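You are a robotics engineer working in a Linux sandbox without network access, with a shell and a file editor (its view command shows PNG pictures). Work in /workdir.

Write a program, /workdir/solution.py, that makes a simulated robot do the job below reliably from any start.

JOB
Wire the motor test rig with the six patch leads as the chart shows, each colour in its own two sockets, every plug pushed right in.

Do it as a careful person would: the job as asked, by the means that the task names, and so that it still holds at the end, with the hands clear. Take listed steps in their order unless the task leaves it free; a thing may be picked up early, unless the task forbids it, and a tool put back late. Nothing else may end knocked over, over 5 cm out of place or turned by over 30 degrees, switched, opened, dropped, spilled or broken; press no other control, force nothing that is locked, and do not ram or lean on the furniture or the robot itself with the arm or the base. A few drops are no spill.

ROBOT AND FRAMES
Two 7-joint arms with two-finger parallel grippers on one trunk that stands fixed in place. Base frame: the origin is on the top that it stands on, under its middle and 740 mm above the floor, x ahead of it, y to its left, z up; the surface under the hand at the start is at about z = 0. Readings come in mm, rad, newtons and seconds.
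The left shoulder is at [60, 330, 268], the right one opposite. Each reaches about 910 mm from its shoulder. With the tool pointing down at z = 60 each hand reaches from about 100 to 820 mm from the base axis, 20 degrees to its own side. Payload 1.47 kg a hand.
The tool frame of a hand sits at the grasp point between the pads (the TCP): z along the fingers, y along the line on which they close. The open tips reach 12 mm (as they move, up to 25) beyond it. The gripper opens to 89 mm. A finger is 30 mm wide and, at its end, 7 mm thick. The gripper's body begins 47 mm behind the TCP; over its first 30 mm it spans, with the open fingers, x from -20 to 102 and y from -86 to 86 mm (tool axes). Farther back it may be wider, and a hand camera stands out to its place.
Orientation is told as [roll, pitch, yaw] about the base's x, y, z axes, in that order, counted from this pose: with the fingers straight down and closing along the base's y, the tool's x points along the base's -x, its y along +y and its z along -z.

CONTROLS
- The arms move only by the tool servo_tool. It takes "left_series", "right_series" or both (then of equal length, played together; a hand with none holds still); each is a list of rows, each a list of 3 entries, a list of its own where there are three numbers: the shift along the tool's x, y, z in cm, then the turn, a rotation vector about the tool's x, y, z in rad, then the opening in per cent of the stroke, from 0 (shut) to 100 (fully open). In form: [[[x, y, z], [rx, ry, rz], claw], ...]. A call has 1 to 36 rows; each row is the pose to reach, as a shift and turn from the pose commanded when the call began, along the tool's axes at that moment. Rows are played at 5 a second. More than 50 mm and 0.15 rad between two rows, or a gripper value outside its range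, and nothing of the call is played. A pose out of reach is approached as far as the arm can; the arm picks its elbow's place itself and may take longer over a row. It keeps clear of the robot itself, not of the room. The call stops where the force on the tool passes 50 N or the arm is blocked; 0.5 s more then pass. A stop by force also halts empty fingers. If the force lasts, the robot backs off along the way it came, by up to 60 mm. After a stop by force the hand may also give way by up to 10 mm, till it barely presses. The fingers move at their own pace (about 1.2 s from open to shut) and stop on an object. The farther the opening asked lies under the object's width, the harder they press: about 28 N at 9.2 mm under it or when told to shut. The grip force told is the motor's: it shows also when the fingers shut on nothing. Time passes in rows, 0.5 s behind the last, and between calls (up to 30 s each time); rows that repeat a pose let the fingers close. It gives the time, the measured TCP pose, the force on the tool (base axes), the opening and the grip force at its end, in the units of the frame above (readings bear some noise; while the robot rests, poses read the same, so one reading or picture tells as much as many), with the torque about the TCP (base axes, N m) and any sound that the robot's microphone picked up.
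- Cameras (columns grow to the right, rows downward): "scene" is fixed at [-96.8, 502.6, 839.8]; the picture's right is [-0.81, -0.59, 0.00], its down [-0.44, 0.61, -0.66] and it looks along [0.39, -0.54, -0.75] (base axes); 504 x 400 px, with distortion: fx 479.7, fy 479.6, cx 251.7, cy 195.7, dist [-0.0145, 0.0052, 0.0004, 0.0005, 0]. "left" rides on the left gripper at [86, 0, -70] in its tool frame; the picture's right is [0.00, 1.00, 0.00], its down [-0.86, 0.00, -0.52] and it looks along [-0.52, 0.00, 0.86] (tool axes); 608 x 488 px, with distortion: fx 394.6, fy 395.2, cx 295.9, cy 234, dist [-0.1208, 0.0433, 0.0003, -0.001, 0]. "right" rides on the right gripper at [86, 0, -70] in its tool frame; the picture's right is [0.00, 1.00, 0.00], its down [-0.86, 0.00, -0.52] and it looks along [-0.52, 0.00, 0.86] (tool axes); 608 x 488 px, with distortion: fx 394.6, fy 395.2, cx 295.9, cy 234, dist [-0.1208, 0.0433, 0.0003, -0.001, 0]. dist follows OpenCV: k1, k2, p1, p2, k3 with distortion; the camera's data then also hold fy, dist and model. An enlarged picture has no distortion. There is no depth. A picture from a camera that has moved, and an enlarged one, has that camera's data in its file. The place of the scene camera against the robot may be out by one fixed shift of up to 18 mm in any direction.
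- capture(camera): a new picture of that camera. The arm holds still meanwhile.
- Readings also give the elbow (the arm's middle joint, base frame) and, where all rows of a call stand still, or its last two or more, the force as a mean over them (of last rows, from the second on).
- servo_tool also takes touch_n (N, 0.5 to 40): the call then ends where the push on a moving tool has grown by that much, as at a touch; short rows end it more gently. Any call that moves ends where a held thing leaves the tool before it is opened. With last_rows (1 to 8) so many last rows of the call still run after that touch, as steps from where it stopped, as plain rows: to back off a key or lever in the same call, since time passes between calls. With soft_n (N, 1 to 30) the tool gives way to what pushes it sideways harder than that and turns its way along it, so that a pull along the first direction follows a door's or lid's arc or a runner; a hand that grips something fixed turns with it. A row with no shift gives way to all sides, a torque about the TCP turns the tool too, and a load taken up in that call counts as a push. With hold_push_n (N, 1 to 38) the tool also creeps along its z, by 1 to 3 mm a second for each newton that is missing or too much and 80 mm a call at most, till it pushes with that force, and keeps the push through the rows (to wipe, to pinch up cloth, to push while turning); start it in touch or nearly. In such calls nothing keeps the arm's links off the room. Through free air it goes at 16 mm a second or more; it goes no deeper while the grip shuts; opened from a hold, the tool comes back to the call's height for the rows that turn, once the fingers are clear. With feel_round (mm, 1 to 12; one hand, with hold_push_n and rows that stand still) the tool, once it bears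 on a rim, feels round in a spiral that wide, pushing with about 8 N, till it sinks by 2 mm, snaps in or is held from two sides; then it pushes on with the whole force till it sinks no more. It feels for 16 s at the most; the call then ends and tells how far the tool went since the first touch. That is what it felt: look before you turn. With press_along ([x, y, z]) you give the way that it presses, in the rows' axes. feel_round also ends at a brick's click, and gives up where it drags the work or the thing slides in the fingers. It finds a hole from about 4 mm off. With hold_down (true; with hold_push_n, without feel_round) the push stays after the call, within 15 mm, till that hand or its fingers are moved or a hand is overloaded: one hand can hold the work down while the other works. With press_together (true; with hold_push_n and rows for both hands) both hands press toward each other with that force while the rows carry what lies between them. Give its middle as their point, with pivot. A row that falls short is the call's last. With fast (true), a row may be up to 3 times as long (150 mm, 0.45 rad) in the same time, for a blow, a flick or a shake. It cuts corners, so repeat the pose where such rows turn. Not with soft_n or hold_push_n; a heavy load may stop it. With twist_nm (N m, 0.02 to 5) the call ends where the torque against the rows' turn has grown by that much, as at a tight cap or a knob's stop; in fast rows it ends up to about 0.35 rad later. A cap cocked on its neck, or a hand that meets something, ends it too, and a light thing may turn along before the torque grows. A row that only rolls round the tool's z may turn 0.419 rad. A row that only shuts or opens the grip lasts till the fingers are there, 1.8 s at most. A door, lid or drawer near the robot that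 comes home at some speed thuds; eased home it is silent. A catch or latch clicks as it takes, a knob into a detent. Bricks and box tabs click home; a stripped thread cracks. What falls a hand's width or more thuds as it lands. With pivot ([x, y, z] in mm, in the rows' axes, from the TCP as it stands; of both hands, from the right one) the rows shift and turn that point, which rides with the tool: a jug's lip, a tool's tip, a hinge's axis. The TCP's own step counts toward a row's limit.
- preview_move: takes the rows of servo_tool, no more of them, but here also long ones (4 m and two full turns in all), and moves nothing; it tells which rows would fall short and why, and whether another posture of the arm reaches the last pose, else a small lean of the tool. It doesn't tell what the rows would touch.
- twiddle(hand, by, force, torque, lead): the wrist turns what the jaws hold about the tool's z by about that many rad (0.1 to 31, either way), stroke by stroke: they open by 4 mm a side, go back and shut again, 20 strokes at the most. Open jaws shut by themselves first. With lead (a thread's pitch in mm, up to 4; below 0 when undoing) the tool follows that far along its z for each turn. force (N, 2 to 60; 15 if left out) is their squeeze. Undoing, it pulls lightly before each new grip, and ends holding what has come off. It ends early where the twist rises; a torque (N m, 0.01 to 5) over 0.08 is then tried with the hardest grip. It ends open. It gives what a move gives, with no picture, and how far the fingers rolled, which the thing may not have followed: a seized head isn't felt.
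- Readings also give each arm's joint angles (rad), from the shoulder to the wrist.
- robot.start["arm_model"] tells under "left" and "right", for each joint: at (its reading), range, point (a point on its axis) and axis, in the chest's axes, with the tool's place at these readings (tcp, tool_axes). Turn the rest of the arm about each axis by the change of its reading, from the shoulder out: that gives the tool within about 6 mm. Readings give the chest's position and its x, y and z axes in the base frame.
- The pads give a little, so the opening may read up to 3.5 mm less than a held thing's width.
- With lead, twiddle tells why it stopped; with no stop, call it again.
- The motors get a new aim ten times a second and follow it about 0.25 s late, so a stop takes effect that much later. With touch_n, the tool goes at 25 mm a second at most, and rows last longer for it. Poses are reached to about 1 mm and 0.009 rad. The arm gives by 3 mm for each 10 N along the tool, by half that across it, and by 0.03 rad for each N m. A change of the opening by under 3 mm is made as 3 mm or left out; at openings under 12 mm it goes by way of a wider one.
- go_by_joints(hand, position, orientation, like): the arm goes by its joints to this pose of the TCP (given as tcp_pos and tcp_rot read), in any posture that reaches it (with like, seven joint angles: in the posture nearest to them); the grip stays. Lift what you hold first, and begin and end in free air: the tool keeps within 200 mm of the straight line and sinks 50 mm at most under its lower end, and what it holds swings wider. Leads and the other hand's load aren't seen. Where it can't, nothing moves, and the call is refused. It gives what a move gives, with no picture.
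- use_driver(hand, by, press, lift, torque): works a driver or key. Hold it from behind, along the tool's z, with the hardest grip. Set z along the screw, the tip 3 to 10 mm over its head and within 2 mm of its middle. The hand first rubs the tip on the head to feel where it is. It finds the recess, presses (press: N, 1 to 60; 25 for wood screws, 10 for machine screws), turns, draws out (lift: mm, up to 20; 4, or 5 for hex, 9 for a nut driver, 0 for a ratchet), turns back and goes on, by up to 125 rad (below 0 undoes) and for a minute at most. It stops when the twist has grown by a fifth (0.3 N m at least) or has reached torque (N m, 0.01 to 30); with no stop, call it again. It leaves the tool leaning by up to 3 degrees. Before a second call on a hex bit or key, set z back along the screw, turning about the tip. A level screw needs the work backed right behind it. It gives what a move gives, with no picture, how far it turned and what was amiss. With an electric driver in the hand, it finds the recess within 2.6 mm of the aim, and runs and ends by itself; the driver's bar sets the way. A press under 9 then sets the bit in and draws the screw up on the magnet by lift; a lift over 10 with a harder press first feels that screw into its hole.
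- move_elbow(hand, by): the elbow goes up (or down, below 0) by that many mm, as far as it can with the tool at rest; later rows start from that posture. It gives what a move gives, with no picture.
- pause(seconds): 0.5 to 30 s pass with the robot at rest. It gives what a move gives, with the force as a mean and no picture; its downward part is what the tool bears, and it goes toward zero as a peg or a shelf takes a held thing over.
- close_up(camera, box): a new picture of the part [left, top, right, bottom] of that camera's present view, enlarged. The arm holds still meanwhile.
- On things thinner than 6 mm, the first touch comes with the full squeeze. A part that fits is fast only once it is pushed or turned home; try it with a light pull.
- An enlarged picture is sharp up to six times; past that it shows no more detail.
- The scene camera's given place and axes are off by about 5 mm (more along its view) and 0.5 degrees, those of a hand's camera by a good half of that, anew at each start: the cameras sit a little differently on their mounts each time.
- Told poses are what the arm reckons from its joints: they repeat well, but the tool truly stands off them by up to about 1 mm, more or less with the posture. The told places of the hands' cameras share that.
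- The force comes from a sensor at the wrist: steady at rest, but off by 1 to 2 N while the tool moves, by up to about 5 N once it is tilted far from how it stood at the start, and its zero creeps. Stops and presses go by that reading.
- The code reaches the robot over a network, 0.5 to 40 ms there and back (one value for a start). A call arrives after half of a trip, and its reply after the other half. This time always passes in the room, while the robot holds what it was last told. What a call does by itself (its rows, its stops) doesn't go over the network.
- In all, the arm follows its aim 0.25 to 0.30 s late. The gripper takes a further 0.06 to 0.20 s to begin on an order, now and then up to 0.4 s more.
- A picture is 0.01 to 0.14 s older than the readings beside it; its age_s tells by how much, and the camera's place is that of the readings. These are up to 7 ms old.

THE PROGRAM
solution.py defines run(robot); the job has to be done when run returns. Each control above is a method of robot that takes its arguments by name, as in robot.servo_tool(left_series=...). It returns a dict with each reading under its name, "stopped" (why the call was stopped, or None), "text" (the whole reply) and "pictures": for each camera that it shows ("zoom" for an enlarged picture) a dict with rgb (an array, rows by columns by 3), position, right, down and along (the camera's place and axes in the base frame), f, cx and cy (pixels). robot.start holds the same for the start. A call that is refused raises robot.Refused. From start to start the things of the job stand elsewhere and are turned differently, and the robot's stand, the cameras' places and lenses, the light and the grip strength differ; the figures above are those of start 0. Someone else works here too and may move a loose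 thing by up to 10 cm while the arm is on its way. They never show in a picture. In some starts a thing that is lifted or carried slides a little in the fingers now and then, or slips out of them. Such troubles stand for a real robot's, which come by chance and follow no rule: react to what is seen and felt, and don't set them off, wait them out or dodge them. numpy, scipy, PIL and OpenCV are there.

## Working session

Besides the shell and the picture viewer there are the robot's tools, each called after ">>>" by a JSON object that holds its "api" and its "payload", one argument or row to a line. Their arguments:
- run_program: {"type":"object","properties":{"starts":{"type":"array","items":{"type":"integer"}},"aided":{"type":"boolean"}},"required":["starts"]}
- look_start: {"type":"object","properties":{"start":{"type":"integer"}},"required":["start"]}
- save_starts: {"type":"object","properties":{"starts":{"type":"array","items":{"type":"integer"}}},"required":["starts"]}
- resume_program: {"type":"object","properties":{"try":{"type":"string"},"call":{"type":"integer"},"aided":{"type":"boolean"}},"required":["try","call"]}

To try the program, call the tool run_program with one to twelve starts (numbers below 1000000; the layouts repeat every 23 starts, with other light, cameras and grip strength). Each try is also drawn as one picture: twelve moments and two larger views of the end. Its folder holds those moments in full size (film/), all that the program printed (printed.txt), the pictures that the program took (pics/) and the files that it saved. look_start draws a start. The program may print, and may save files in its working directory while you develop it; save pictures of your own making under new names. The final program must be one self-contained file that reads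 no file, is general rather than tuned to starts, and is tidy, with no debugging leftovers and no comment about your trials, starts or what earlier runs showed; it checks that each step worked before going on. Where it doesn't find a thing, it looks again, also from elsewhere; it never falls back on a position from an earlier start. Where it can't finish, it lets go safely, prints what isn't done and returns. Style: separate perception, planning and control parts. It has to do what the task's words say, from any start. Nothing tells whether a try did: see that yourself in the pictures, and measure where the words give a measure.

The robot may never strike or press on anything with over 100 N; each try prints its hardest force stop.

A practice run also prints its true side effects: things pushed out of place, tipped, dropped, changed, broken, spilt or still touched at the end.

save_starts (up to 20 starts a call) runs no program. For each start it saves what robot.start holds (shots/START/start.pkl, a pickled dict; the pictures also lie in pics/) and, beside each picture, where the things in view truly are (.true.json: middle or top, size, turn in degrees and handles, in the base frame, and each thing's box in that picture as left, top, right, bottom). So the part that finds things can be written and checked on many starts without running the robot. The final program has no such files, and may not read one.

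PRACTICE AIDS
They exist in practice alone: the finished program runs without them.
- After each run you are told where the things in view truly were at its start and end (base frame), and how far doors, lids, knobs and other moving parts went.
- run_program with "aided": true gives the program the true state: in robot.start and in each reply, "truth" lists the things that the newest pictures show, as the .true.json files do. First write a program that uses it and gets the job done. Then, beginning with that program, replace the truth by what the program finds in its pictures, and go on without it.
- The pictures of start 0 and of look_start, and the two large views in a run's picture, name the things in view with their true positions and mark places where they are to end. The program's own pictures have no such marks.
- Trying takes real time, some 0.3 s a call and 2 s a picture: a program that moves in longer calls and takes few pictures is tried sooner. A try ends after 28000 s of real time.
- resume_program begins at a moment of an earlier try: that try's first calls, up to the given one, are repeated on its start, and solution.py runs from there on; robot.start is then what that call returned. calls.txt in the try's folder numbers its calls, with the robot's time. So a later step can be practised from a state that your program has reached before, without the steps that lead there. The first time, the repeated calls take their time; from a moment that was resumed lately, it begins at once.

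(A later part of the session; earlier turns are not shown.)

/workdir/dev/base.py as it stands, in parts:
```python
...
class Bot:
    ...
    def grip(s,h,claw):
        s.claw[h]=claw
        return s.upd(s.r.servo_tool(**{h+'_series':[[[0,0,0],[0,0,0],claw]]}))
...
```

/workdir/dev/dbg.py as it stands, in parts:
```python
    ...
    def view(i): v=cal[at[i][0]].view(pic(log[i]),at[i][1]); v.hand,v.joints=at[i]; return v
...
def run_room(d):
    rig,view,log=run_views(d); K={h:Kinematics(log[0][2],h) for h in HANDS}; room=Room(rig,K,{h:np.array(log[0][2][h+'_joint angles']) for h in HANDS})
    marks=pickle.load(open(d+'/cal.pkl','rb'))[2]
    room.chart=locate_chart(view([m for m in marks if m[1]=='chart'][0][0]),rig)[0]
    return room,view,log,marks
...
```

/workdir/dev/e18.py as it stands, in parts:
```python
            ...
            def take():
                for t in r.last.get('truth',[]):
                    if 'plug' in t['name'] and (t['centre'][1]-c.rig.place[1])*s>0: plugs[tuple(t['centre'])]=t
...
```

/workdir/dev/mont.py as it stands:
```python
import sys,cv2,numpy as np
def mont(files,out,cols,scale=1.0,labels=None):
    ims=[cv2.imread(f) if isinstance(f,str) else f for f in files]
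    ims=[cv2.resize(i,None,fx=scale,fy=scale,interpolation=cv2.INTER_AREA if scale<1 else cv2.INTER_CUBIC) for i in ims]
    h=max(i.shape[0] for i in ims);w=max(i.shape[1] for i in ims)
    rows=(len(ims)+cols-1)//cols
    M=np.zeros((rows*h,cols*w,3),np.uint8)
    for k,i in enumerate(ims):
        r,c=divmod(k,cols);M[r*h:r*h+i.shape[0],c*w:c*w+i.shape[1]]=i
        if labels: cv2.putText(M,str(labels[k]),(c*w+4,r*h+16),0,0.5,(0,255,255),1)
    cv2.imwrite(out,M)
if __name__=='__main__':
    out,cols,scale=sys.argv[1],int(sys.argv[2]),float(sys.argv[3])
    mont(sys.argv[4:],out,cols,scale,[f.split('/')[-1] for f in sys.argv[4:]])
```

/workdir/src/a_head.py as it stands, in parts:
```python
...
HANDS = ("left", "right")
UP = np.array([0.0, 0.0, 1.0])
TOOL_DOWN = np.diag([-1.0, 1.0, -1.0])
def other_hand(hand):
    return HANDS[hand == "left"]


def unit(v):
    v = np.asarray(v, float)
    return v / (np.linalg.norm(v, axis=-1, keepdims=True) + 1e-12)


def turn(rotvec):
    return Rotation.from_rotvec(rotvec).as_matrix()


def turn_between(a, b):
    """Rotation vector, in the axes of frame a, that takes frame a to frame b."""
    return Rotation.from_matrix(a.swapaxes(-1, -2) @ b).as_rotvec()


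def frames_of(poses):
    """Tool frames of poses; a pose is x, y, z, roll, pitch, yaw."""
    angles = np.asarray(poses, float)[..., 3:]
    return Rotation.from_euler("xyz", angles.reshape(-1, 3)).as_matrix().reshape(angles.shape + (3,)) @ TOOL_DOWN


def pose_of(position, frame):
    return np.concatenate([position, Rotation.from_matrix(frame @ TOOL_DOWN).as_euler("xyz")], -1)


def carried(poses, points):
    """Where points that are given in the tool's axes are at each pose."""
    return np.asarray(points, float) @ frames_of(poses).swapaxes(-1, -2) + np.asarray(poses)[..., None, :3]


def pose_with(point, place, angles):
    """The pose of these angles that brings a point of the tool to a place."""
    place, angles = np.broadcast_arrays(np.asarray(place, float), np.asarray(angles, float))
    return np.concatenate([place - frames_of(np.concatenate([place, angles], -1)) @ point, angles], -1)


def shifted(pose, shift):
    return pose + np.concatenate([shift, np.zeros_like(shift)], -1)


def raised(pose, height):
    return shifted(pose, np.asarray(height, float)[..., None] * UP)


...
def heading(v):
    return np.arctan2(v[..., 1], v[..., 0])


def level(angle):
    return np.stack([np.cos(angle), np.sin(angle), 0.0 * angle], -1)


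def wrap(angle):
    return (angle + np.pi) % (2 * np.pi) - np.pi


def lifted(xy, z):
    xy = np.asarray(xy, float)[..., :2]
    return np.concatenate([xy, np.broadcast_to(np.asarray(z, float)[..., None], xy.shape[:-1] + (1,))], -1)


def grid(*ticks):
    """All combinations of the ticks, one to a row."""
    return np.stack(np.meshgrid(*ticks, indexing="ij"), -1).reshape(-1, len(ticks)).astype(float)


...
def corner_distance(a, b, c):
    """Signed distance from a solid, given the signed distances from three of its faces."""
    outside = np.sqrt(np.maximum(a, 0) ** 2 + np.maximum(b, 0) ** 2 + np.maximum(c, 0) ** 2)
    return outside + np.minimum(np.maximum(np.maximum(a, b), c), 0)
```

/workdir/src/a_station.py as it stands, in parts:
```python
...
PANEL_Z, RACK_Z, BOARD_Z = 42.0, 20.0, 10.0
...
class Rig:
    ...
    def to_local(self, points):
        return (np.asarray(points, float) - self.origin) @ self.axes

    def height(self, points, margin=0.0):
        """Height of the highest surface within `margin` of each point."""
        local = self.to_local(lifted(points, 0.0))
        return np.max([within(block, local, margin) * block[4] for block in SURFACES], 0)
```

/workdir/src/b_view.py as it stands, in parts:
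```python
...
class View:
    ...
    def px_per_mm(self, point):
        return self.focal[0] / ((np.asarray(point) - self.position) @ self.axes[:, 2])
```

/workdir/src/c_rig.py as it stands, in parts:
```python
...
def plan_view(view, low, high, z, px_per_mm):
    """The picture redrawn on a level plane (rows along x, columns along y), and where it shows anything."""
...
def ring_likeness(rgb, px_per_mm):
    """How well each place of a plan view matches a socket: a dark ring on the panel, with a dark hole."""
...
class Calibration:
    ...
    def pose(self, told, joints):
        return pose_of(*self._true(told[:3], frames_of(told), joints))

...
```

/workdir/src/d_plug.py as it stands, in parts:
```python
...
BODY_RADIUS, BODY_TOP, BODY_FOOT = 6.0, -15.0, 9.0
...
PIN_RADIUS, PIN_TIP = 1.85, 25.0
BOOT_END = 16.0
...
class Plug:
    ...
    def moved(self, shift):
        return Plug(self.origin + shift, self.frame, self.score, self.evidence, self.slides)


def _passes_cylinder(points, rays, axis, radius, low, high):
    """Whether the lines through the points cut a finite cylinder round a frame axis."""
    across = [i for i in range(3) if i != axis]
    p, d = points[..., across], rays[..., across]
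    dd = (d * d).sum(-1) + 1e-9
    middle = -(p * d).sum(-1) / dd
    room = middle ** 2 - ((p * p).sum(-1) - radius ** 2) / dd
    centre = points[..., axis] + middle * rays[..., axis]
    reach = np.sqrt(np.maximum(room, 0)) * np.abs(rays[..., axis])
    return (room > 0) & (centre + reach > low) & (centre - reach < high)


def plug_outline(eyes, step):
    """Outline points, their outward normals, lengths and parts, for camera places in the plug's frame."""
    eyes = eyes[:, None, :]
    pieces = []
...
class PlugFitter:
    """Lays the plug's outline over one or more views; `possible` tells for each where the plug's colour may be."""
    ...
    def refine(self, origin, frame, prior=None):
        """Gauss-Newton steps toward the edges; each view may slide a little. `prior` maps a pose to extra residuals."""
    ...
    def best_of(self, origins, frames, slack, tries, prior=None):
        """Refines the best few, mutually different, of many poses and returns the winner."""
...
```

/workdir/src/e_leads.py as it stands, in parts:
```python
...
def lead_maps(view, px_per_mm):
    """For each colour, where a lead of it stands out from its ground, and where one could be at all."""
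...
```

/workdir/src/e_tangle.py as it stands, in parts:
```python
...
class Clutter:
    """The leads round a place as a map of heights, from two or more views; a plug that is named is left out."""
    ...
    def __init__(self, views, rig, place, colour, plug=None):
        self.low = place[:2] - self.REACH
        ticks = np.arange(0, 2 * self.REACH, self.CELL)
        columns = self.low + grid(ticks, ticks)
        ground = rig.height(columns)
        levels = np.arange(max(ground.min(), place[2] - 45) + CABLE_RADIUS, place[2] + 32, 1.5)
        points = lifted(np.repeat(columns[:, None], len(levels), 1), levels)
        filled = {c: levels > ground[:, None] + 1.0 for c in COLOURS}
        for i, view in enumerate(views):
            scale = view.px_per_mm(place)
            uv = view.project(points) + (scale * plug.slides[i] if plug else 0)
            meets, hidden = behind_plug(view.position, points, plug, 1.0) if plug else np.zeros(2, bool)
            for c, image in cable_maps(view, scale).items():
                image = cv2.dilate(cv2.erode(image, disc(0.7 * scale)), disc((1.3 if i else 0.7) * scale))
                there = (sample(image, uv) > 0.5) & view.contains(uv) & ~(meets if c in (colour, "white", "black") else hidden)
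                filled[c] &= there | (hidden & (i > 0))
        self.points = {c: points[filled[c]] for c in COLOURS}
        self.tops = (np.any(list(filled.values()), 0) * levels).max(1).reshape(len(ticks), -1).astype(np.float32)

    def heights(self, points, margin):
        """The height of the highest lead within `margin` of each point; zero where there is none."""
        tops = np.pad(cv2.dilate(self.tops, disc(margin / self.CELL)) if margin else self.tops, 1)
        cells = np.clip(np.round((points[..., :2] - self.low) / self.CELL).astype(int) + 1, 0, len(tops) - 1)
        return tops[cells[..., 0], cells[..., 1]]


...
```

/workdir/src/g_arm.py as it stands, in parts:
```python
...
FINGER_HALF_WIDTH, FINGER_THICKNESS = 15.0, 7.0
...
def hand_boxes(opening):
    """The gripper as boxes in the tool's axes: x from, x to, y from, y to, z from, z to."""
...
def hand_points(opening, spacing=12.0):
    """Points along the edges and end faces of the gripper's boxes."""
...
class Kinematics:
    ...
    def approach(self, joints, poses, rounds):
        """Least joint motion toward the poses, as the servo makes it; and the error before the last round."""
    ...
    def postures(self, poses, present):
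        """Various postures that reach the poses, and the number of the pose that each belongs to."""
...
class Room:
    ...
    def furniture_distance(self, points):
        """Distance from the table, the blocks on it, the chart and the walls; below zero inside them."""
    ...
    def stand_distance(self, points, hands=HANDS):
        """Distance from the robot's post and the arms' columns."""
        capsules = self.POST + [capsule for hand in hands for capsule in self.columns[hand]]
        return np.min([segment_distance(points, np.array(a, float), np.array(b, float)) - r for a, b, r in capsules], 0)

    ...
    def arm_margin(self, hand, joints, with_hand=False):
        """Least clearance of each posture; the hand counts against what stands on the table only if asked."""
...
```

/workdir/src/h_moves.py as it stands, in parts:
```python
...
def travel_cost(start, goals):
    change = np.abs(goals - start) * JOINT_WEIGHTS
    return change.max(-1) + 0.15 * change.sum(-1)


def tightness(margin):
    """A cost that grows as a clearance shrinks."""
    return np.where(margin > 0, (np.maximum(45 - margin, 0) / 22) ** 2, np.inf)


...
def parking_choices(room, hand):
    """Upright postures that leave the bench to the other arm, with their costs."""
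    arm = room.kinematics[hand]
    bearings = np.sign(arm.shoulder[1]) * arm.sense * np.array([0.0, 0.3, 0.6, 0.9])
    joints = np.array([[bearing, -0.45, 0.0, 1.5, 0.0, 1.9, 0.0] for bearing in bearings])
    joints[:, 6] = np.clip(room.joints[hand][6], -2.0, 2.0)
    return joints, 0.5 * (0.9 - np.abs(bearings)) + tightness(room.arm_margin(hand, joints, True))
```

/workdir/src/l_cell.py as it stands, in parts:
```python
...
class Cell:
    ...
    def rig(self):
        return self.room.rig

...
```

View /workdir/view/a.png

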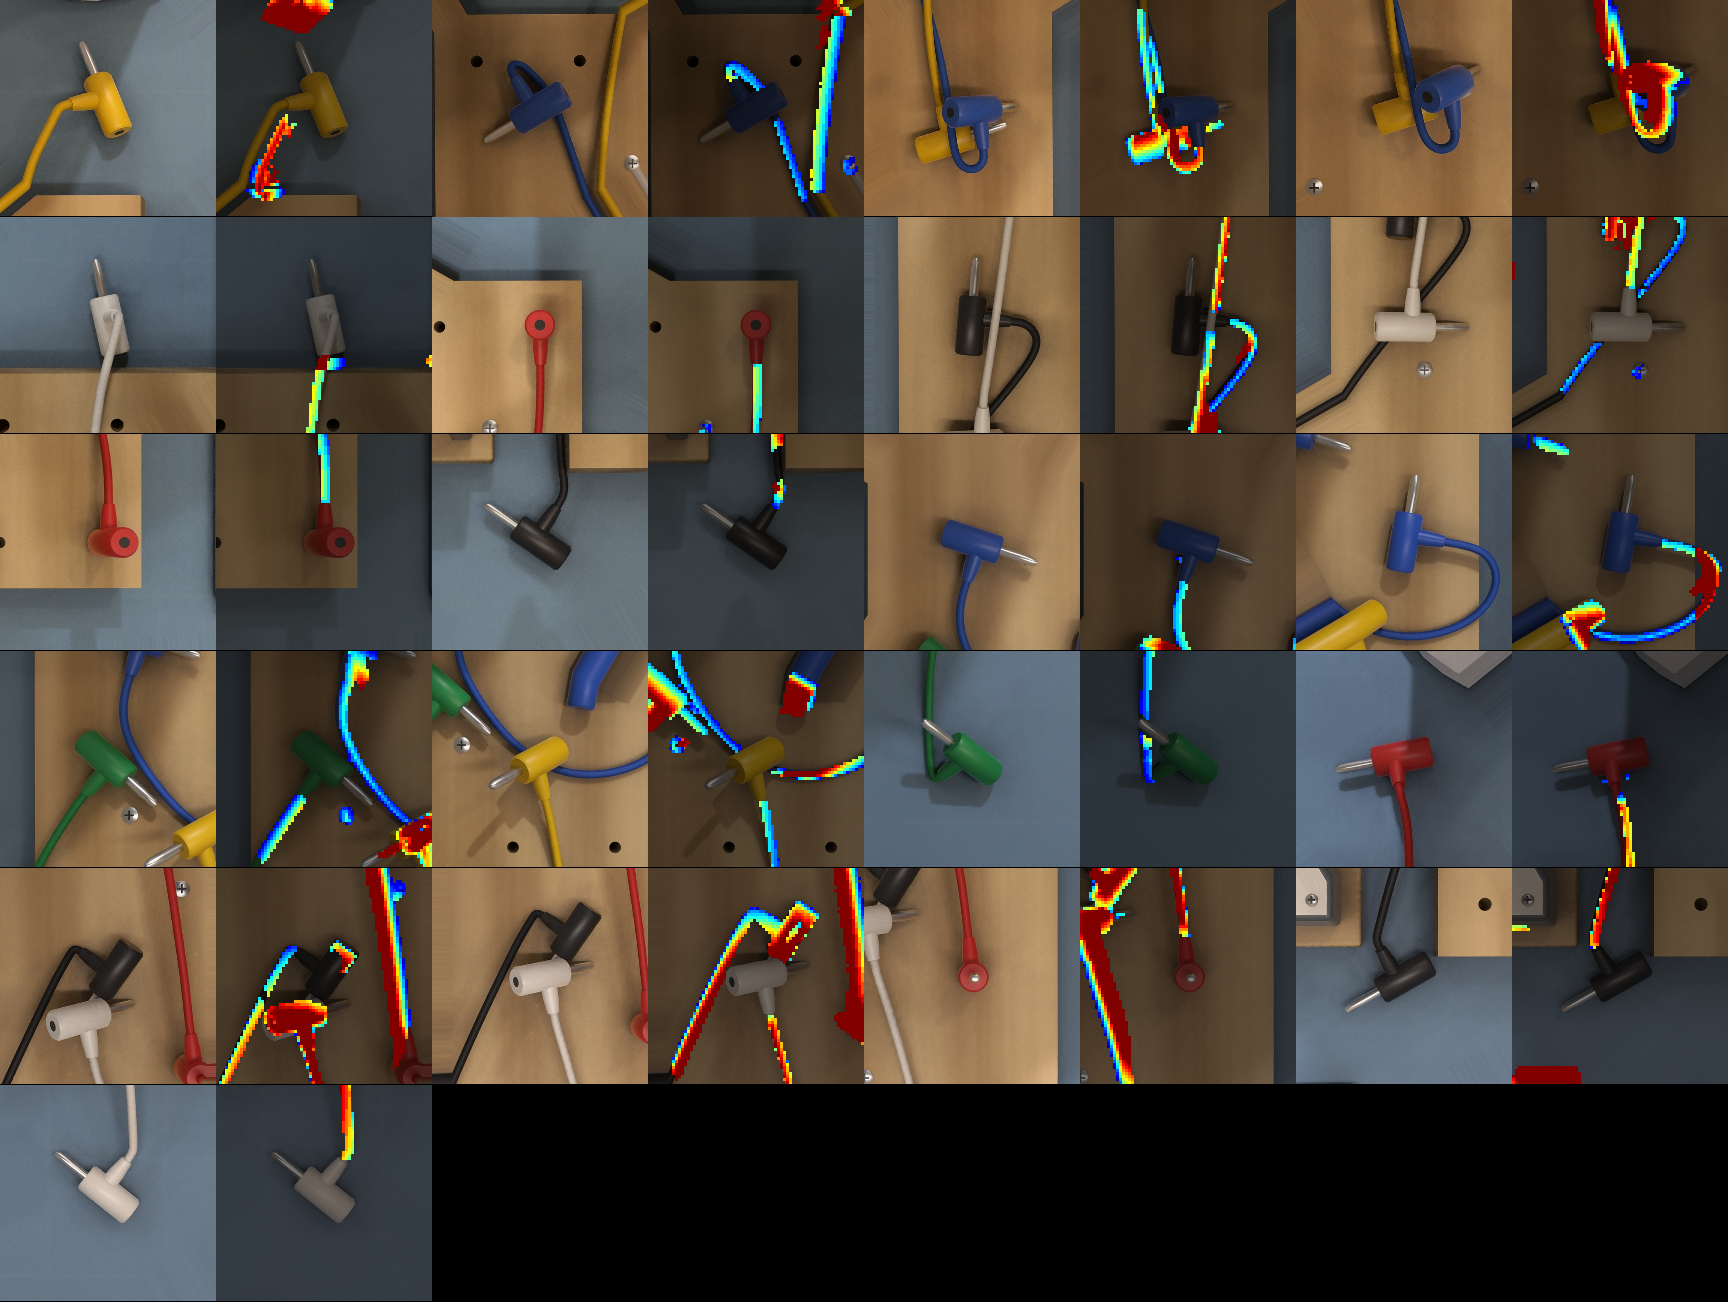

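```bash
cd /workdir; python3 - <<'E'
s=open('src/d_plug.py').read()
s=s.replace('''self.evidence, self.slides)

''','''self.evidence, self.slides)

    def seen_from(self, pose):
        """The plug in the axes of the tool at a pose."""
        frame = frames_of(pose)
        return Plug((self.origin - pose[:3]) @ frame, frame.T @ self.frame, self.score)

    def carried_to(self, pose):
        """A plug that is given in the tool's axes, with the tool at a pose."""
        return Plug(carried(pose, self.origin[None])[0], frames_of(pose) @ self.frame, self.score)

    def skin(self):
        """Points on the rims of the body and at the pin's tip."""
        rim = BODY_RADIUS * level(np.arange(24) * np.pi / 12)
        points = np.vstack([rim + (BODY_TOP + 0.7) * UP, rim + (BODY_FOOT - 0.7) * UP, rim / 4 + (PIN_TIP - 1) * UP])
        return points @ self.frame.T + self.origin

''',1)
open('src/d_plug.py','w').write(s)
s=open('src/e_leads.py').read()
s+='''

def settled(plug, rig):
    """The plug set down on the surface, if it was measured to lie about on it."""
    skin = plug.skin()
    gap = (skin[:, 2] - rig.height(skin, -1.5)).min()
    return plug.moved(-gap * UP) if -3.0 < gap < 1.3 else plug


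def near_pose(plug, shift, spin):
    """A prior for the fitter that keeps a plug within about `shift` mm and `spin` rad of a pose."""
    return lambda origin, frame: np.r_[(origin - plug.origin) / shift, turn_between(plug.frame, frame) / spin]


def fit_held_plug(view, colour, pose, held):
    """The plug between the fingers, in the tool's axes; `held` is how it should sit there."""
    expected, tool = held.carried_to(pose), frames_of(pose)
    fitter = PlugFitter([view], [lead_maps(view, view.px_per_mm(expected.origin))[1][colour]], expected.origin)
    changes = grid(np.arange(-6, 7, 1.5), np.arange(-6, 7, 3), np.radians(np.arange(-32, 33, 8)), np.radians([-20, 0, 20]))
    frames = turn(changes[:, 2:3] * tool[:, 1]) @ expected.frame @ turn(changes[:, 3:] * UP)
    pivots = expected.origin - 9 * expected.pin + changes[:, :1] * np.cross(tool[:, 1], expected.pin) + changes[:, 1:2] * expected.pin
    loosely = near_pose(expected, 6.0, 0.5)

    def between_the_pads(origin, frame):
        return np.r_[1.5 * (origin - pose[:3]) @ tool[:, 1], 60 * frame[:, 2] @ tool[:, 1], loosely(origin, frame)]

    plugs = [fitter.refine(expected.origin, expected.frame, between_the_pads),
             fitter.best_of(pivots + 9 * frames[:, :, 2], frames, 1.0, 8, between_the_pads)]
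    return max(plugs, key=lambda p: p.evidence - np.linalg.norm(loosely(p.origin, p.frame))).seen_from(pose)


def sight_socket(view, socket):
    """A socket's place as the view shows it, and how plainly its whole ring is seen."""
    scale, reach = 4.0, 16.0
    rgb, _ = plan_view(view, socket[:2] - reach, socket[:2] + reach, PANEL_Z, scale)
    likeness = ring_likeness(rgb, scale)[48:81, 48:81]
    peak = ndimage.center_of_mass(np.maximum(likeness - likeness.max() + 0.1, 0))
    return lifted(socket[:2] + (np.array(peak) - 16) / scale, PANEL_Z), float(likeness.max())
'''
open('src/e_leads.py','w').write(s)
E
cat > src/i_grasp.py <<'E'

# ======================================================================
# Planning: how to take hold of a plug or a cable
# ======================================================================
# A plug is held by the upper half of its body, with the fingers slanting by up to 62 degrees to the pin.
# So one that lies flat can be picked up and then stood in a socket without a change of grip.

OPENING, FINGER_END, PAD_INSET = 18.0, 24.8, 1.0
HAND_POINTS = hand_points(OPENING)
PLUG_SPHERES = np.array([(0, 0, z, BODY_RADIUS) for z in (-13, -8, -3, 2, 7)] + [(0, 0, z, 2) for z in (12, 18, 24)])
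BOOT_SPHERES = np.array([(7, 0, 0, 3.1), (10, 0, 0, 2.85), (13, 0, 0, 2.6), (16, 0, 0, 2.35)])


def finger_gaps(points, radii, inner, opening):
    """How far spheres, in the tool's axes, are from the room that the fingers sweep between two openings."""
    x, y, z = np.abs(points[..., 0]), np.abs(points[..., 1]), points[..., 2]
    gaps = [corner_distance(x - x1, np.maximum(inner / 2 - y, y - y1), z - z1) for _, x1, _, y1, _, z1 in hand_boxes(opening)[:2]]
    return (np.minimum(*gaps) - radii).min(-1)


def furniture_costs(room, poses):
    """The cost of the hand's nearness to the furniture; the fingertips may come down on a surface."""
    points = carried(poses, HAND_POINTS)
    tips = HAND_POINTS[:, 2] > 15
    beside = room.furniture_distance(points[:, tips] + 3 * UP).min(1) - 2.2
    rest = np.minimum(room.furniture_distance(points[:, ~tips]), room.stand_distance(points[:, ~tips]) - 8).min(1)
    return np.where((beside > 0) & (rest > 3.5), np.clip(1 - rest / 12, 0, 1) ** 2, np.inf)


def plug_costs(poses, others):
    """The cost of the hand's coming down on or near other plugs."""
    if not others:
        return np.zeros(len(poses))
    points = carried(poses, HAND_POINTS)
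    places = np.vstack([[p.top + 3 * p.pin, p.origin + 5 * p.pin, p.tip - 6 * p.pin - 3 * UP] for p in others])
    across, nearest = cKDTree(places[:, :2]).query(points[..., :2])
    gaps = np.hypot(across, np.maximum(points[..., 2] - places[nearest, 2], 0)).min(1) - BODY_RADIUS
    return 4.0 * np.clip(1 - gaps / 7, 0, 1.5) ** 2


def clutter_costs(clutter, rig, poses, inner, opening):
    """The cost of leads under the fingers, or between them and what they are to close on."""
    ys = np.arange(inner, opening / 2 + FINGER_THICKNESS + 0.6, 1.7)
    faces = np.vstack([grid(np.linspace(-15, 15, 16), ys, [FINGER_END]), grid([-15, 15], ys, FINGER_END - np.arange(2, 16, 2)),
                       grid(np.linspace(-8, 8, 7), opening / 2 + np.array([10, 13]), [FINGER_END - 9])])
    faces = np.vstack([faces, faces * [1, -1, 1]])
    points = carried(poses, faces)
    telling = (points[..., 2] < rig.height(points) + 4.5) | (np.abs(faces[:, 1]) < opening / 2)
    under, near = (np.clip((clutter.heights(points, margin) - points[..., 2]) / 2, 0, 1) for margin in (0, 2.5))
    return ((0.05 * under + 0.006 * near) * (1 + 3 * telling)).sum(1)


def plug_grasps(room, plug, clutter, others):
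    """Poses of the tool for taking a plug such that it can be set in a socket, with their costs."""
    level_spin = heading(np.cross(UP, plug.pin) @ plug.frame) if plug.tilt > 0.5 else 0.0
    spins = level_spin + np.radians(np.r_[0:360:15, -7, 7, 173, 187])
    slant, spin, depth, across = grid(np.radians([0, 20, 35, 45, 55, 62]), spins, [-5, -3.4, -1.5, 0.5, 3], [-4, 0, 2.5, 4.5, 7]).T
    y = level(spin) @ plug.frame.T
    u = np.cross(y, plug.pin)
    cos, sin = np.cos(slant)[:, None], np.sin(slant)[:, None]
    frames = np.stack([cos * u - sin * plug.pin, y, sin * u + cos * plug.pin], -1)
    tcps = plug.origin + depth[:, None] * plug.pin - across[:, None] * frames[:, :, 0] - FINGER_END * frames[:, :, 2]

    def in_tool(points):
        return (points - tcps[:, None]) @ frames

    def spheres(table):
        return table[:, :3] @ plug.frame.T + plug.origin

    axis = in_tool(plug.origin + np.arange(BODY_TOP + 1.125, BODY_FOOT - 1, 0.25)[:, None] * plug.pin)
    contact = 0.25 * ((np.abs(axis[..., 0]) < FINGER_HALF_WIDTH - 0.8) & (axis[..., 2] < FINGER_END - PAD_INSET)).sum(1)
    overhang = depth + (across + FINGER_HALF_WIDTH) * np.sin(slant) - BODY_FOOT
    boot_gap = finger_gaps(in_tool(spheres(BOOT_SPHERES)), BOOT_SPHERES[:, 3], 2 * BODY_RADIUS, OPENING)
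    boot_way, body_way = (np.min([finger_gaps(in_tool(spheres(table) - rise * UP), table[:, 3], OPENING, OPENING)
                                  for rise in range(3, 34, 5)], 0) for table in (BOOT_SPHERES, PLUG_SPHERES))
    good = ((contact > 6.5) & (overhang < 6.5) & (boot_gap > -1.3) & (boot_way > -0.5) & (body_way > 1.2)
            & (frames[:, 2, 2] < -0.45))
    costs = ((np.maximum(12 - contact, 0) / 3.5) ** 2 + 0.1 * np.maximum(overhang - 2, 0) ** 2
             + 0.15 * np.maximum(1.0 - boot_gap, 0) + 0.2 * np.maximum(3.0 - body_way, 0) + 0.3 * slant ** 2)[good]
    poses = pose_of(tcps[good], frames[good])
    if good.any():
        costs += furniture_costs(room, poses)
    poses, costs = poses[np.isfinite(costs)], costs[np.isfinite(costs)]
    if len(poses):
        costs += plug_costs(poses, others)
    if len(poses) and clutter:
        costs += clutter_costs(clutter, room.rig, poses, BODY_RADIUS + 1.5, OPENING)
    return varied_best(poses, costs)


def varied_best(poses, costs, count=14):
    """The cheapest poses, leaving out those that are much like a cheaper one."""
    frames, kept = frames_of(poses) if len(poses) else [], []
    for k in np.argsort(costs):
        like = [j for j in kept if np.linalg.norm(frames[j] - frames[k]) < 0.15 + 0.05 * len(kept)
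                and np.linalg.norm(poses[j, :3] - poses[k, :3]) < 20]
        if not like and np.isfinite(costs[k]) and len(kept) < count:
            kept.append(k)
    return poses[kept], costs[kept]
E
cat > dev/t.py <<'E'
exec(open('/workdir/dev/dbg.py').read())
for n in map(int,sys.argv[1:]):
    d=f'runs/023_start{n}'; room,view,log,marks=run_room(d); out={}
    fits=pickle.load(open(d+'/fits.pkl','rb')); t0=time.time()
    for col,o,f,sc,t,idx in fits:
        views=[view(i) for i in idx]; maps=[lead_maps(v,v.px_per_mm(o))[1][col] for v in views]
        p=settled(PlugFitter(views,maps,o).refine(o,f),room.rig); c=Clutter(views,room.rig,p.middle,col,p)
        others=[Plug(x[1],x[2]) for x in fits if x[1] is not o]
        g,cost=plug_grasps(room,p,c,others); g0,c0=plug_grasps(room,p,None,[])
        out.setdefault(col,[]).append(f"t{np.degrees(p.tilt):.0f}:{cost.min(initial=99):.1f}/{c0.min(initial=99):.1f}"+('?' if p.score<.55 else ''))
    print(n,' | '.join(k[:3]+' '+' '.join(v) for k,v in out.items()),round(time.time()-t0),flush=True)
E
(python3 dev/t.py 0 1 2 3 4 5 & python3 dev/t.py 6 7 8 9 10 11; wait) | sort -n
```

```text
0 yel t0:0.0/0.0 t1:0.3/0.1 | gre t74:1.2/1.2 | blu t84:3.0/1.0 t89:5.5/1.1 | red t97:99.0/99.0 t76:1.2/1.1 | whi t0:0.0/0.0 t0:0.0/0.0 | bla t92:2.7/2.6 t88:99.0/99.0 14
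1 yel t0:0.0/0.0 t0:0.0/0.0 | blu t88:4.9/1.1 t88:1.4/1.2 | red t89:99.0/99.0 t90:1.9/1.8 | whi t0:0.0/0.0 t0:0.0/0.0 | bla t91:1.7/1.7 t83:99.0/99.0 14
2 yel t75:1.0/1.0 t96:99.0/99.0 | blu t94:99.0/99.0 t96:99.0/99.0 | bla t74:2.3/0.8 t74:99.0/99.0 | red t76:99.0/99.0 t91:99.0/99.0 | whi t75:0.8/0.7 t90:99.0/99.0 6
3 yel t91:99.0/99.0 t93:99.0/99.0? | blu t75:1.6/0.7 t45:2.3/0.6 | whi t89:99.0/99.0 t75:1.6/1.1 | red t0:0.0/0.0 t0:0.0/0.0 | bla t89:6.2/1.6 t90:2.5/2.5 10
4 yel t94:1.5/1.5 t91:99.0/99.0 | blu t91:2.2/0.9 t78:1.6/1.1 | red t91:99.0/99.0 t84:99.0/99.0 | bla t75:3.0/0.8 t86:99.0/99.0 | whi t176:99.0/99.0 5
5 yel t89:99.0/99.0 t76:4.9/1.3 | blu t148:99.0/99.0? t89:2.1/2.0 | bla t75:0.7/0.7 t74:2.6/0.7 | red t89:99.0/99.0 t91:99.0/99.0 | whi t1:0.0/0.0 t0:0.0/0.0 9
6 yel t87:2.8/2.4 t75:1.3/1.2 | blu t89:1.4/1.0 t49:0.6/0.3 | bla t89:99.0/99.0 t74:0.9/0.9 | whi t75:2.1/2.1 t69:4.4/0.6 | red t76:6.1/1.1 t82:11.5/1.3 6
7 blu t93:1.8/1.6 t90:1.6/1.6 | gre t91:3.0/1.5 t116:99.0/99.0 | yel t129:99.0/99.0 | red t90:99.0/99.0 t178:99.0/99.0 | bla t24:4.1/0.6? t90:99.0/99.0 | whi t57:2.8/0.5 t93:99.0/99.0 7
8 blu t91:1.8/1.8 t89:6.6/0.8 | yel t94:1.7/1.5 t90:99.0/99.0 | red t89:16.6/1.5 t78:99.0/99.0 | bla t64:7.5/0.6 t94:99.0/99.0 | whi t76:12.6/0.9 t81:99.0/99.0 6
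9 blu t155:99.0/99.0? t92:2.0/1.8 | yel t48:3.4/0.2 t72:2.1/1.3 | red t10:0.0/0.0 t14:0.0/0.0 | bla t88:1.6/1.6 t88:99.0/99.0 | whi t89:1.6/1.5 t123:99.0/99.0 9
10 blu t74:0.7/0.7 t90:99.0/99.0 | gre t76:3.5/1.3 | yel t94:2.6/2.6 t83:4.5/2.9 | whi t19:0.1/0.1 t74:1.2/1.1 | bla t93:4.3/1.8 t91:99.0/99.0 | red t90:1.6/1.5 7
11 yel t1:0.0/0.0 t1:0.0/0.0 | blu t93:99.0/99.0 t92:2.6/2.6 | whi t127:99.0/99.0 t89:3.9/2.0 | red t90:6.8/1.7 t93:1.6/1.6 | bla t94:1.7/1.7 t75:99.0/99.0 10
```

```bash
cd /workdir; cat > dev/t.py <<'E'
exec(open('/workdir/dev/dbg.py').read())
import copy
for n in map(int,sys.argv[1:]):
    d=f'runs/023_start{n}'; room,view,log,marks=run_room(d); out=[]
    fits=pickle.load(open(d+'/fits.pkl','rb'))
    for col,o,f,sc,t,idx in fits:
        p=settled(Plug(o,f),room.rig); g0,c0=plug_grasps(room,p,None,[])
        if len(c0) or sc<.55: continue
        z=float(room.rig.height(p.middle)); flat=copy.copy(room); flat.furniture_distance=lambda q:q[...,2]-z; flat.stand_distance=lambda q:0*q[...,2]+99
        g1,c1=plug_grasps(flat,p,None,[]); flat.furniture_distance=lambda q:0*q[...,2]+99; g2,c2=plug_grasps(flat,p,None,[])
        l=room.rig.to_local(p.middle)
        out.append(f"{col[:3]} t{np.degrees(p.tilt):.0f} b{np.degrees(np.arcsin(p.boot[2])):.0f} z{z:.0f}+{p.middle[2]-z:.1f} "+('FURN(%d,%d)'%tuple(l[:2]) if len(c1) else 'GROUND' if len(c2) else 'HOLD'))
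    print(n,' | '.join(out),flush=True)
E
(python3 dev/t.py 0 1 2 3 4 5 & python3 dev/t.py 6 7 8 9 10 11; wait) | sort -n
```

```text
0 red t97 b16 z0+7.4 GROUND | bla t88 b3 z0+6.3 FURN(135,224)
1 red t89 b44 z0+6.1 HOLD
2 blu t94 b-27 z0+19.7 FURN(-14,-226) | blu t96 b-15 z0+7.1 FURN(181,-235) | yel t96 b4 z0+7.1 FURN(193,-269) | red t76 b-2 z0+8.6 FURN(-24,397) | bla t74 b29 z0+8.8 GROUND | red t91 b-11 z0+6.3 FURN(163,346) | whi t92 b20 z0+8.0 FURN(181,300)
3 yel t91 b37 z0+6.1 HOLD | whi t89 b67 z0+6.1 FURN(-142,300)
4 yel t91 b-5 z0+6.3 FURN(161,-281) | red t91 b7 z0+6.2 FURN(1,399) | whi t176 b-1 z0+15.4 HOLD | red t84 b1 z0+7.2 FURN(165,331) | bla t86 b42 z0+6.7 HOLD
5 yel t89 b51 z0+6.1 HOLD | red t89 b76 z0+6.2 FURN(-176,341) | red t91 b14 z0+6.2 FURN(8,394)
6 bla t89 b16 z0+6.2 GROUND
7 yel t129 b-16 z20+11.7 HOLD | gre t116 b-27 z0+10.4 GROUND | red t90 b31 z0+6.0 GROUND | red t178 b-2 z20+11.5 HOLD | bla t90 b24 z0+6.0 GROUND | whi t92 b12 z0+6.5 FURN(194,310)
8 yel t90 b1 z0+6.1 FURN(144,-288) | red t78 b-7 z20+8.1 FURN(29,338) | whi t84 b-2 z0+10.2 FURN(169,294)
9 bla t91 b2 z0+6.2 FURN(156,210) | whi t123 b-33 z0+11.2 GROUND
10 blu t91 b58 z20+6.1 GROUND | bla t91 b-2 z0+6.2 FURN(142,233)
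11 blu t93 b-1 z20+6.7 FURN(-21,-289) | whi t127 b-30 z0+11.6 HOLD | bla t75 b47 z0+8.7 GROUND
```

```bash
cd /workdir
python3 - <<'E'
s=open('src/i_grasp.py').read()
s=s.replace('''def plug_grasps(room, plug, clutter, others):
    """Poses of the tool for taking a plug such that it can be set in a socket, with their costs."""
''','''def rolled_down(plug):
    """A lying plug as it will be once a finger has come down on its slanting boot; and the angle that it rolls."""
    side = unit(np.cross(UP, plug.pin))
    side *= np.sign(side @ plug.boot)
    angle = heading(side @ plug.frame)
    if abs(plug.pin[2]) > 0.5 or plug.boot[2] < 0 or abs(angle) > np.radians(58):
        return plug, 0.0
    return Plug(plug.origin - 1.0 * abs(angle) * side, plug.frame @ turn(angle * UP), plug.score), abs(angle)


def plug_grasps(room, plug, clutter, others):
    """Poses of the tool for taking a plug such that it can be set in a socket, with their costs."""
''')
open('src/i_grasp.py','w').write(s)
s=open('src/e_tangle.py').read()
s=s.replace('''        self.points = {c: points[filled[c]] for c in COLOURS}
''','''        self.points = {c: points[filled[c]] for c in COLOURS}
        if plug:
            filled[colour] &= np.linalg.norm(points - plug.boot_end - 2 * plug.boot, axis=-1) > 8
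''')
open('src/e_tangle.py','w').write(s)
E
cat > src/j_carry.py <<'E'

# ======================================================================
# Planning: where things are to go, and the way there
# ======================================================================

CABLE_LENGTH = 176.0
LEAD_LENGTH = CABLE_LENGTH + 2 * BOOT_END
CARRY_Z, ENTRY_RISE = 320.0, 130.0
YAWS = np.arange(24) * np.pi / 12


def seated_plug(socket, boot):
    """A plug that is right home in a socket, with its boot at about this heading."""
    boot = level(boot)
    return Plug(socket + BODY_FOOT * UP, np.c_[boot, np.cross(-UP, boot), -UP])


def upright_angles(pin, yaws):
    """Roll, pitch and yaw of the tool that point a pin, given in the tool's axes, straight down."""
    x, y, z = TOOL_DOWN @ pin
    return np.stack(np.broadcast_arrays(np.arctan(y / z), np.arctan2(x, np.hypot(y, z)), yaws), -1)


def cable_course(a, b):
    """About where the cable lies between two seated plugs."""
    t = np.linspace(0, 1, 30)[:, None]
    reaches = np.arange(10, 200, 5.0)[:, None, None]
    curves = ((1 - t) ** 3 * a.boot_end + 3 * (1 - t) ** 2 * t * (a.boot_end + reaches * a.boot)
              + 3 * (1 - t) * t ** 2 * (b.boot_end + reaches * b.boot) + t ** 3 * b.boot_end)
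    lengths = np.linalg.norm(np.diff(curves, axis=1), axis=-1).sum(1)
    return curves[np.abs(lengths - CABLE_LENGTH).argmin()]


def boot_costs(socket, partner_socket, partner, empty_sockets):
    """For each of YAWS as the boot's heading: how ill the cable would lie. `partner` is the other plug, if seated."""
    chord, costs = heading(partner_socket - socket), []
    natural = np.interp(np.linalg.norm(partner_socket - socket), [105, 160], np.radians([75, 50]))
    for boot in YAWS:
        off = wrap(boot - chord)
        other = partner or seated_plug(partner_socket, chord + np.pi - off)
        course = cable_course(seated_plug(socket, boot), other)
        cost = 0.8 * (abs(off) - natural) ** 2 + 4.0 * max(abs(off) - 1.8, 0)
        cost += 0.8 * max(np.sin(off) * np.sin(heading(other.boot) - chord + np.pi), 0)
        for empty in empty_sockets:
            cost += 1.5 * np.exp(-(np.linalg.norm((course - empty)[:, :2], axis=1).min() / 25) ** 2)
        costs.append(cost)
    return np.array(costs)


def landing_spot(room, near, reach, obstacles, rng):
    """An open, flat place within a range of distances from `near`, where a plug will be easy to take."""
    spots = near[:2] + grid(*[np.arange(-reach[1], reach[1] + 1, 10.0)] * 2)
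    distances = np.linalg.norm(spots - near[:2], axis=1)
    spots = spots[(distances >= reach[0]) & (distances <= reach[1])]
    spots = lifted(spots, room.rig.height(spots))
    ways = level(np.arange(12) * np.pi / 6)
    around = spots[:, None] + np.vstack([radius * ways for radius in (12, 26, 40)])
    costs = 8.0 * (room.rig.height(around) != spots[:, 2:]).mean(1)
    for behind, height, radius in ((117, 27, 14), (60, 60, 55), (170, 230, 90)):
        points = spots[:, None] + behind * ways + height * UP
        costs += 2.0 * (np.minimum(room.furniture_distance(points), room.stand_distance(points)) < radius).mean(1)
    costs += 20.0 * (np.minimum(room.furniture_distance(spots + 45 * UP), room.stand_distance(spots + 45 * UP)) < 44)
    if len(obstacles):
        costs += 5.0 * np.exp(-(cKDTree(obstacles[:, :2]).query(spots[:, :2])[0] / 40) ** 2)
    return spots[(costs + rng.uniform(0, 0.4, len(costs))).argmin()]


class Line:
    """A way for the thing held, through corners; with each goes the share of the hand's turn that is done by then."""

    def __init__(self, corners):
        points, shares, self.corners = [corners[0][0]], [0.0], [0]
        for (a, before), (b, after) in itertools.pairwise(corners):
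            count = int(np.ceil(max(np.linalg.norm(b - a) / 45, 14 * (after - before), 1)))
            points += list(np.linspace(a, b, count + 1)[1:])
            shares += list(np.linspace(before, after, count + 1)[1:])
            self.corners.append(len(points) - 1)
        self.points, self.shares = np.array(points), np.array(shares)

    def routes(self, starts, end_angles):
        """The tool's poses along the line, from each pose at which it takes hold of the line's first point."""
        held = np.einsum("nji,nj->ni", frames_of(starts), self.points[0] - starts[:, :3])
        angles = starts[:, None, 3:] + self.shares[:, None] * (end_angles - starts[:, 3:])[:, None]
        poses = np.concatenate([np.broadcast_to(self.points, angles.shape), angles], -1)
        return shifted(poses, -np.einsum("nkij,nj->nki", frames_of(poses), held))


def peel_corners(place, far_end):
    """Corners that lift a lead off its ground by one place without dragging it; `far_end` is its other plug."""
    corners = [(place, 0.0), (place + 28 * UP, 0.0)]
    if far_end is None:
        return corners + [(lifted(place, CARRY_Z), 0.2)]
    outward = unit(lifted(far_end.boot if far_end.tilt < 0.3 else place - far_end.origin, 0))
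    elevation = np.radians(57 if far_end.tilt < 0.3 else 78)
    span = np.linalg.norm(place - far_end.origin)
    halfway = far_end.origin + unit(unit(place - far_end.origin) + np.cos(elevation) * outward + np.sin(elevation) * UP) * min(span, 185)
    pull = np.cos(elevation) * outward + np.sin(elevation) * UP
    corners[1] = (corners[1][0] + unit(far_end.origin - place) * max(span - 200, 0), 0.0)
    corners += [(halfway, 0.0)] if span > 120 else []
    return corners + [(far_end.origin + 175 * pull, 0.05), (far_end.origin + 245 * pull, 0.15),
                      (lifted(far_end.origin + 245 * pull, CARRY_Z), 0.3)]


def first_plug_line(plug, far_end, landing, socket):
    """Lifts the whole lead, lays its far end on the landing spot, and ends with the plug in the socket."""
    over = socket + (PIN_TIP + 16) * UP
    touched = lifted(landing + 0.25 * (socket - landing), landing[2] + 150)
    return Line(peel_corners(plug.origin, far_end) + [
        (lifted(landing, CARRY_Z), 1.0), (landing + 195 * UP, 1.0), (touched, 1.0), (over + 25 * UP, 1.0), (over, 1.0),
        (socket + BODY_FOOT * UP, 1.0)])


def second_plug_line(plug, partner, socket):
    """Keeps within the cable's reach of the seated partner, and ends with the plug in the socket."""
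    def within_reach(point):
        offset = point - partner.origin
        return partner.origin + offset * min(1.0, 172 / np.linalg.norm(offset))

    over = socket + (PIN_TIP + 16) * UP
    high = within_reach(lifted(plug.origin + 0.15 * (partner.origin - plug.origin), 135))
    return Line([(plug.origin, 0.0), (plug.origin + 25 * UP, 0.0), (high, 0.15), (within_reach(lifted(socket, 135)), 1.0),
                 (over, 1.0), (socket + BODY_FOOT * UP, 1.0)])


def socket_ends(room, plug, poses, socket, heading_costs, others):
    """For each grasp and each of YAWS: the tool's angles with the plug in the socket, and their costs."""
    angles, costs = [], []
    for pose in poses:
        held = plug.seen_from(pose)
        ends = pose_with(held.origin, socket + (BODY_FOOT + 1.0) * UP, upright_angles(held.pin, YAWS))
        ends = raised(ends, np.maximum(PANEL_Z - carried(ends, HAND_POINTS)[..., 2].min(1), 0) + 0.1)
        boots = np.interp(heading(frames_of(ends) @ held.boot), YAWS, heading_costs, period=2 * np.pi)
        angles.append(ends[:, 3:])
        costs.append(boots + furniture_costs(room, ends) + plug_costs(ends, others))
    return np.array(angles), np.array(costs)


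class Carry:
    """A planned carry: the posture above the grasp, and the tool's poses from the grasp on."""

    def __init__(self, hand, cost, entry, route, line):
        self.hand, self.cost, self.entry, self.route, self.line = hand, cost, entry, route, line


def track(room, hand, joints, routes):
    """Follows routes from postures as the servo would: the last postures, and the least clearance on the way."""
    joints, margins = joints.copy(), np.full(len(joints), np.inf)
    for step in range(routes.shape[1]):
        alive = margins > 0
        if not alive.any():
            break
        joints[alive], error = room.kinematics[hand].approach(joints[alive], routes[alive, step], 3)
        margins[alive] = np.minimum(margins[alive], np.where(error < 0.01, room.arm_margin(hand, joints[alive]), -1))
    return joints, margins


def plan_carry(room, hand, poses, costs, line, end_angles, end_costs, postures=None):
    """The best way for a hand to take hold at one of the poses and follow the line; None if there is none."""
    joints, numbers = postures or room.kinematics[hand].postures(poses, room.joints[hand])
    if len(joints) == 0:
        return None
    rises = np.linspace(0, ENTRY_RISE, 4)
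    entries, margins = track(room, hand, joints, raised(poses[numbers, None], rises * np.ones((len(joints), 1))))
    start_costs = costs[numbers] + 0.1 * travel_cost(room.joints[hand], entries) + 0.25 * tightness(margins)
    posture, end, way = grid(range(len(joints)), range(end_costs.shape[1]), (0, 1)).astype(int).T
    starts, ends = poses[numbers[posture]], end_angles[numbers[posture], end].copy()
    spin = wrap(ends[:, 2] - starts[:, 5])
    spin -= way * 2 * np.pi * np.sign(spin)
    ends[:, 2] = starts[:, 5] + spin
    totals = start_costs[posture] + end_costs[numbers[posture], end] + 0.06 * spin ** 2
    order = np.argsort(totals)[:np.isfinite(totals).sum()]
    best = None
    for batch in np.array_split(order[:2400], np.arange(300, min(len(order), 2400), 300)):
        if len(batch) == 0 or (best and best.cost < totals[batch[0]] + 0.3):
            break
        routes = line.routes(starts[batch], ends[batch])
        leaving = raised(routes[:, -1:], rises[1:] * np.ones((len(batch), 1)))
        margins = track(room, hand, joints[posture[batch]], np.concatenate([routes, leaving], 1))[1]
        trial = totals[batch] + 0.5 * tightness(margins - 5)
        for k in np.argsort(trial)[:20]:
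            if trial[k] < (best.cost if best else np.inf) and hand_is_clear(room, routes[k, 1:-1]):
                best = Carry(hand, trial[k], entries[posture[batch[k]]], routes[k], line)
    return best


def hand_is_clear(room, route):
    points = carried(route, HAND_POINTS)
    return min(room.furniture_distance(points).min(), room.stand_distance(points).min() - 8) > 5
E
cat > dev/t.py <<'E'
exec(open('/workdir/dev/dbg.py').read())
import copy
W={'red': ['+12 V', 'IN'], 'black': ['0 V', 'GROUND'], 'white': ['PULSE', 'SPEED'], 'yellow': ['POWER', 'OUT'], 'blue': ['OUT A', 'PLUS'], 'green': ['OUT B', 'MINUS']}
rng=np.random.default_rng(0)
for n in map(int,sys.argv[1:]):
    d=f'runs/023_start{n}'; room,view,log,marks=run_room(d); out=[]; S=room.rig.sockets
    fits=pickle.load(open(d+'/fits.pkl','rb')); t0=time.time()
    for col,o,f,sc,t,idx in fits:
        p=rolled_down(settled(Plug(o,f),room.rig))[0]; g,c=plug_grasps(room,p,None,[])
        if not len(c): out.append(col[:3]+' -'); continue
        far=[Plug(x[1],x[2]) for x in fits if x[0]==col and x[1] is not o]; far=far[0] if far else None
        a,b=W[col]; land=landing_spot(room,S[a],(90,160),np.array([S[a],S[b]]),rng)
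        hc=boot_costs(S[a],S[b],None,[S[k] for k in S if k not in(a,b)]); ea,ec=socket_ends(room,p,g,S[a],hc,[]); line=first_plug_line(p,far,land,S[a]); r=[]
        for h in HANDS:
            o_=other_hand(h); j,pc=parking_choices(room,o_); room.joints[o_]=j[-1]
            k=plan_carry(room,h,g,c,line,ea,ec); r.append(f'{k.cost:.1f}' if k else '-')
        out.append(f"{col[:3]} {c.min():.1f}+{ec.min():.1f}>"+'/'.join(r)+' (%d,%d)'%tuple(room.rig.to_local(land)[:2]))
    print(n,room.rig.place[:2].round(),' | '.join(out),round(time.time()-t0),flush=True)
E
(python3 dev/t.py 0 2 4 & python3 dev/t.py 7 9 11; wait) | sort -n
```

```text
0 [330. -15.] yel 0.0+0.8>-/3.0 (27,152) | gre 1.2+1.1>-/5.9 (67,-1) | blu 1.0+0.9>-/2.9 (-62,37) | blu 1.1+1.1>-/5.5 (67,18) | yel 0.1+0.8>1.6/1.3 (-2,162) | red - | whi 0.0+0.1>1.0/1.4 (61,154) | bla 2.6+1.5>5.0/5.3 (62,24) | red 1.0+0.2>3.2/5.1 (-47,13) | whi 0.0+0.1>0.3/0.5 (41,154) | bla - 12
2 [329. -16.] yel 1.0+1.0>-/2.6 (17,152) | blu - | blu - | yel - | bla 0.8+1.3>2.4/3.6 (62,44) | red - | whi 0.7+0.2>-/- (21,154) | bla 2.6+1.4>-/- (62,24) | red - | whi - 7
4 [332. -16.] yel 1.5+1.0>-/- (-22,152) | blu 0.9+1.3>-/3.2 (-52,37) | yel - | blu 1.1+1.0>-/3.4 (67,38) | red - | bla 0.8+1.3>2.4/- (62,34) | whi - | red - | bla 1.3+1.2>-/- (62,34) 4
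7 [330. -15.] blu 1.6+1.1>-/- (57,38) | blu 1.6+1.0>-/3.7 (-62,37) | gre 1.5+1.3>-/- (57,-1) | yel - | gre - | red - | bla 0.6+1.0>1.8/2.3 (52,34) | whi 0.5+0.1>1.4/1.4 (51,154) | red - | bla - | whi - 5
9 [329. -66.] blu - | yel 0.2+0.8>-/1.8 (-62,-37) | blu 1.8+1.1>-/- (68,17) | yel 0.7+0.9>-/3.4 (-11,161) | red 0.0+0.0>0.5/1.4 (-67,154) | bla 2.6+1.5>4.6/6.2 (61,23) | whi 1.5+0.4>2.9/5.1 (21,153) | red 0.0+0.0>1.1/1.3 (-58,34) | bla - | whi - 7
11 [ 330. -115.] yel 0.0+0.8>-/2.4 (-52,161) | blu - | blu 2.6+1.5>-/5.6 (-52,37) | yel 0.0+0.8>-/1.2 (-32,161) | whi - | red 1.7+0.3>2.4/3.0 (-57,23) | bla 1.7+1.5>4.1/- (62,24) | whi 1.6+0.4>2.9/3.5 (11,154) | red 1.6+0.2>2.9/3.2 (-47,23) | bla - 7
```

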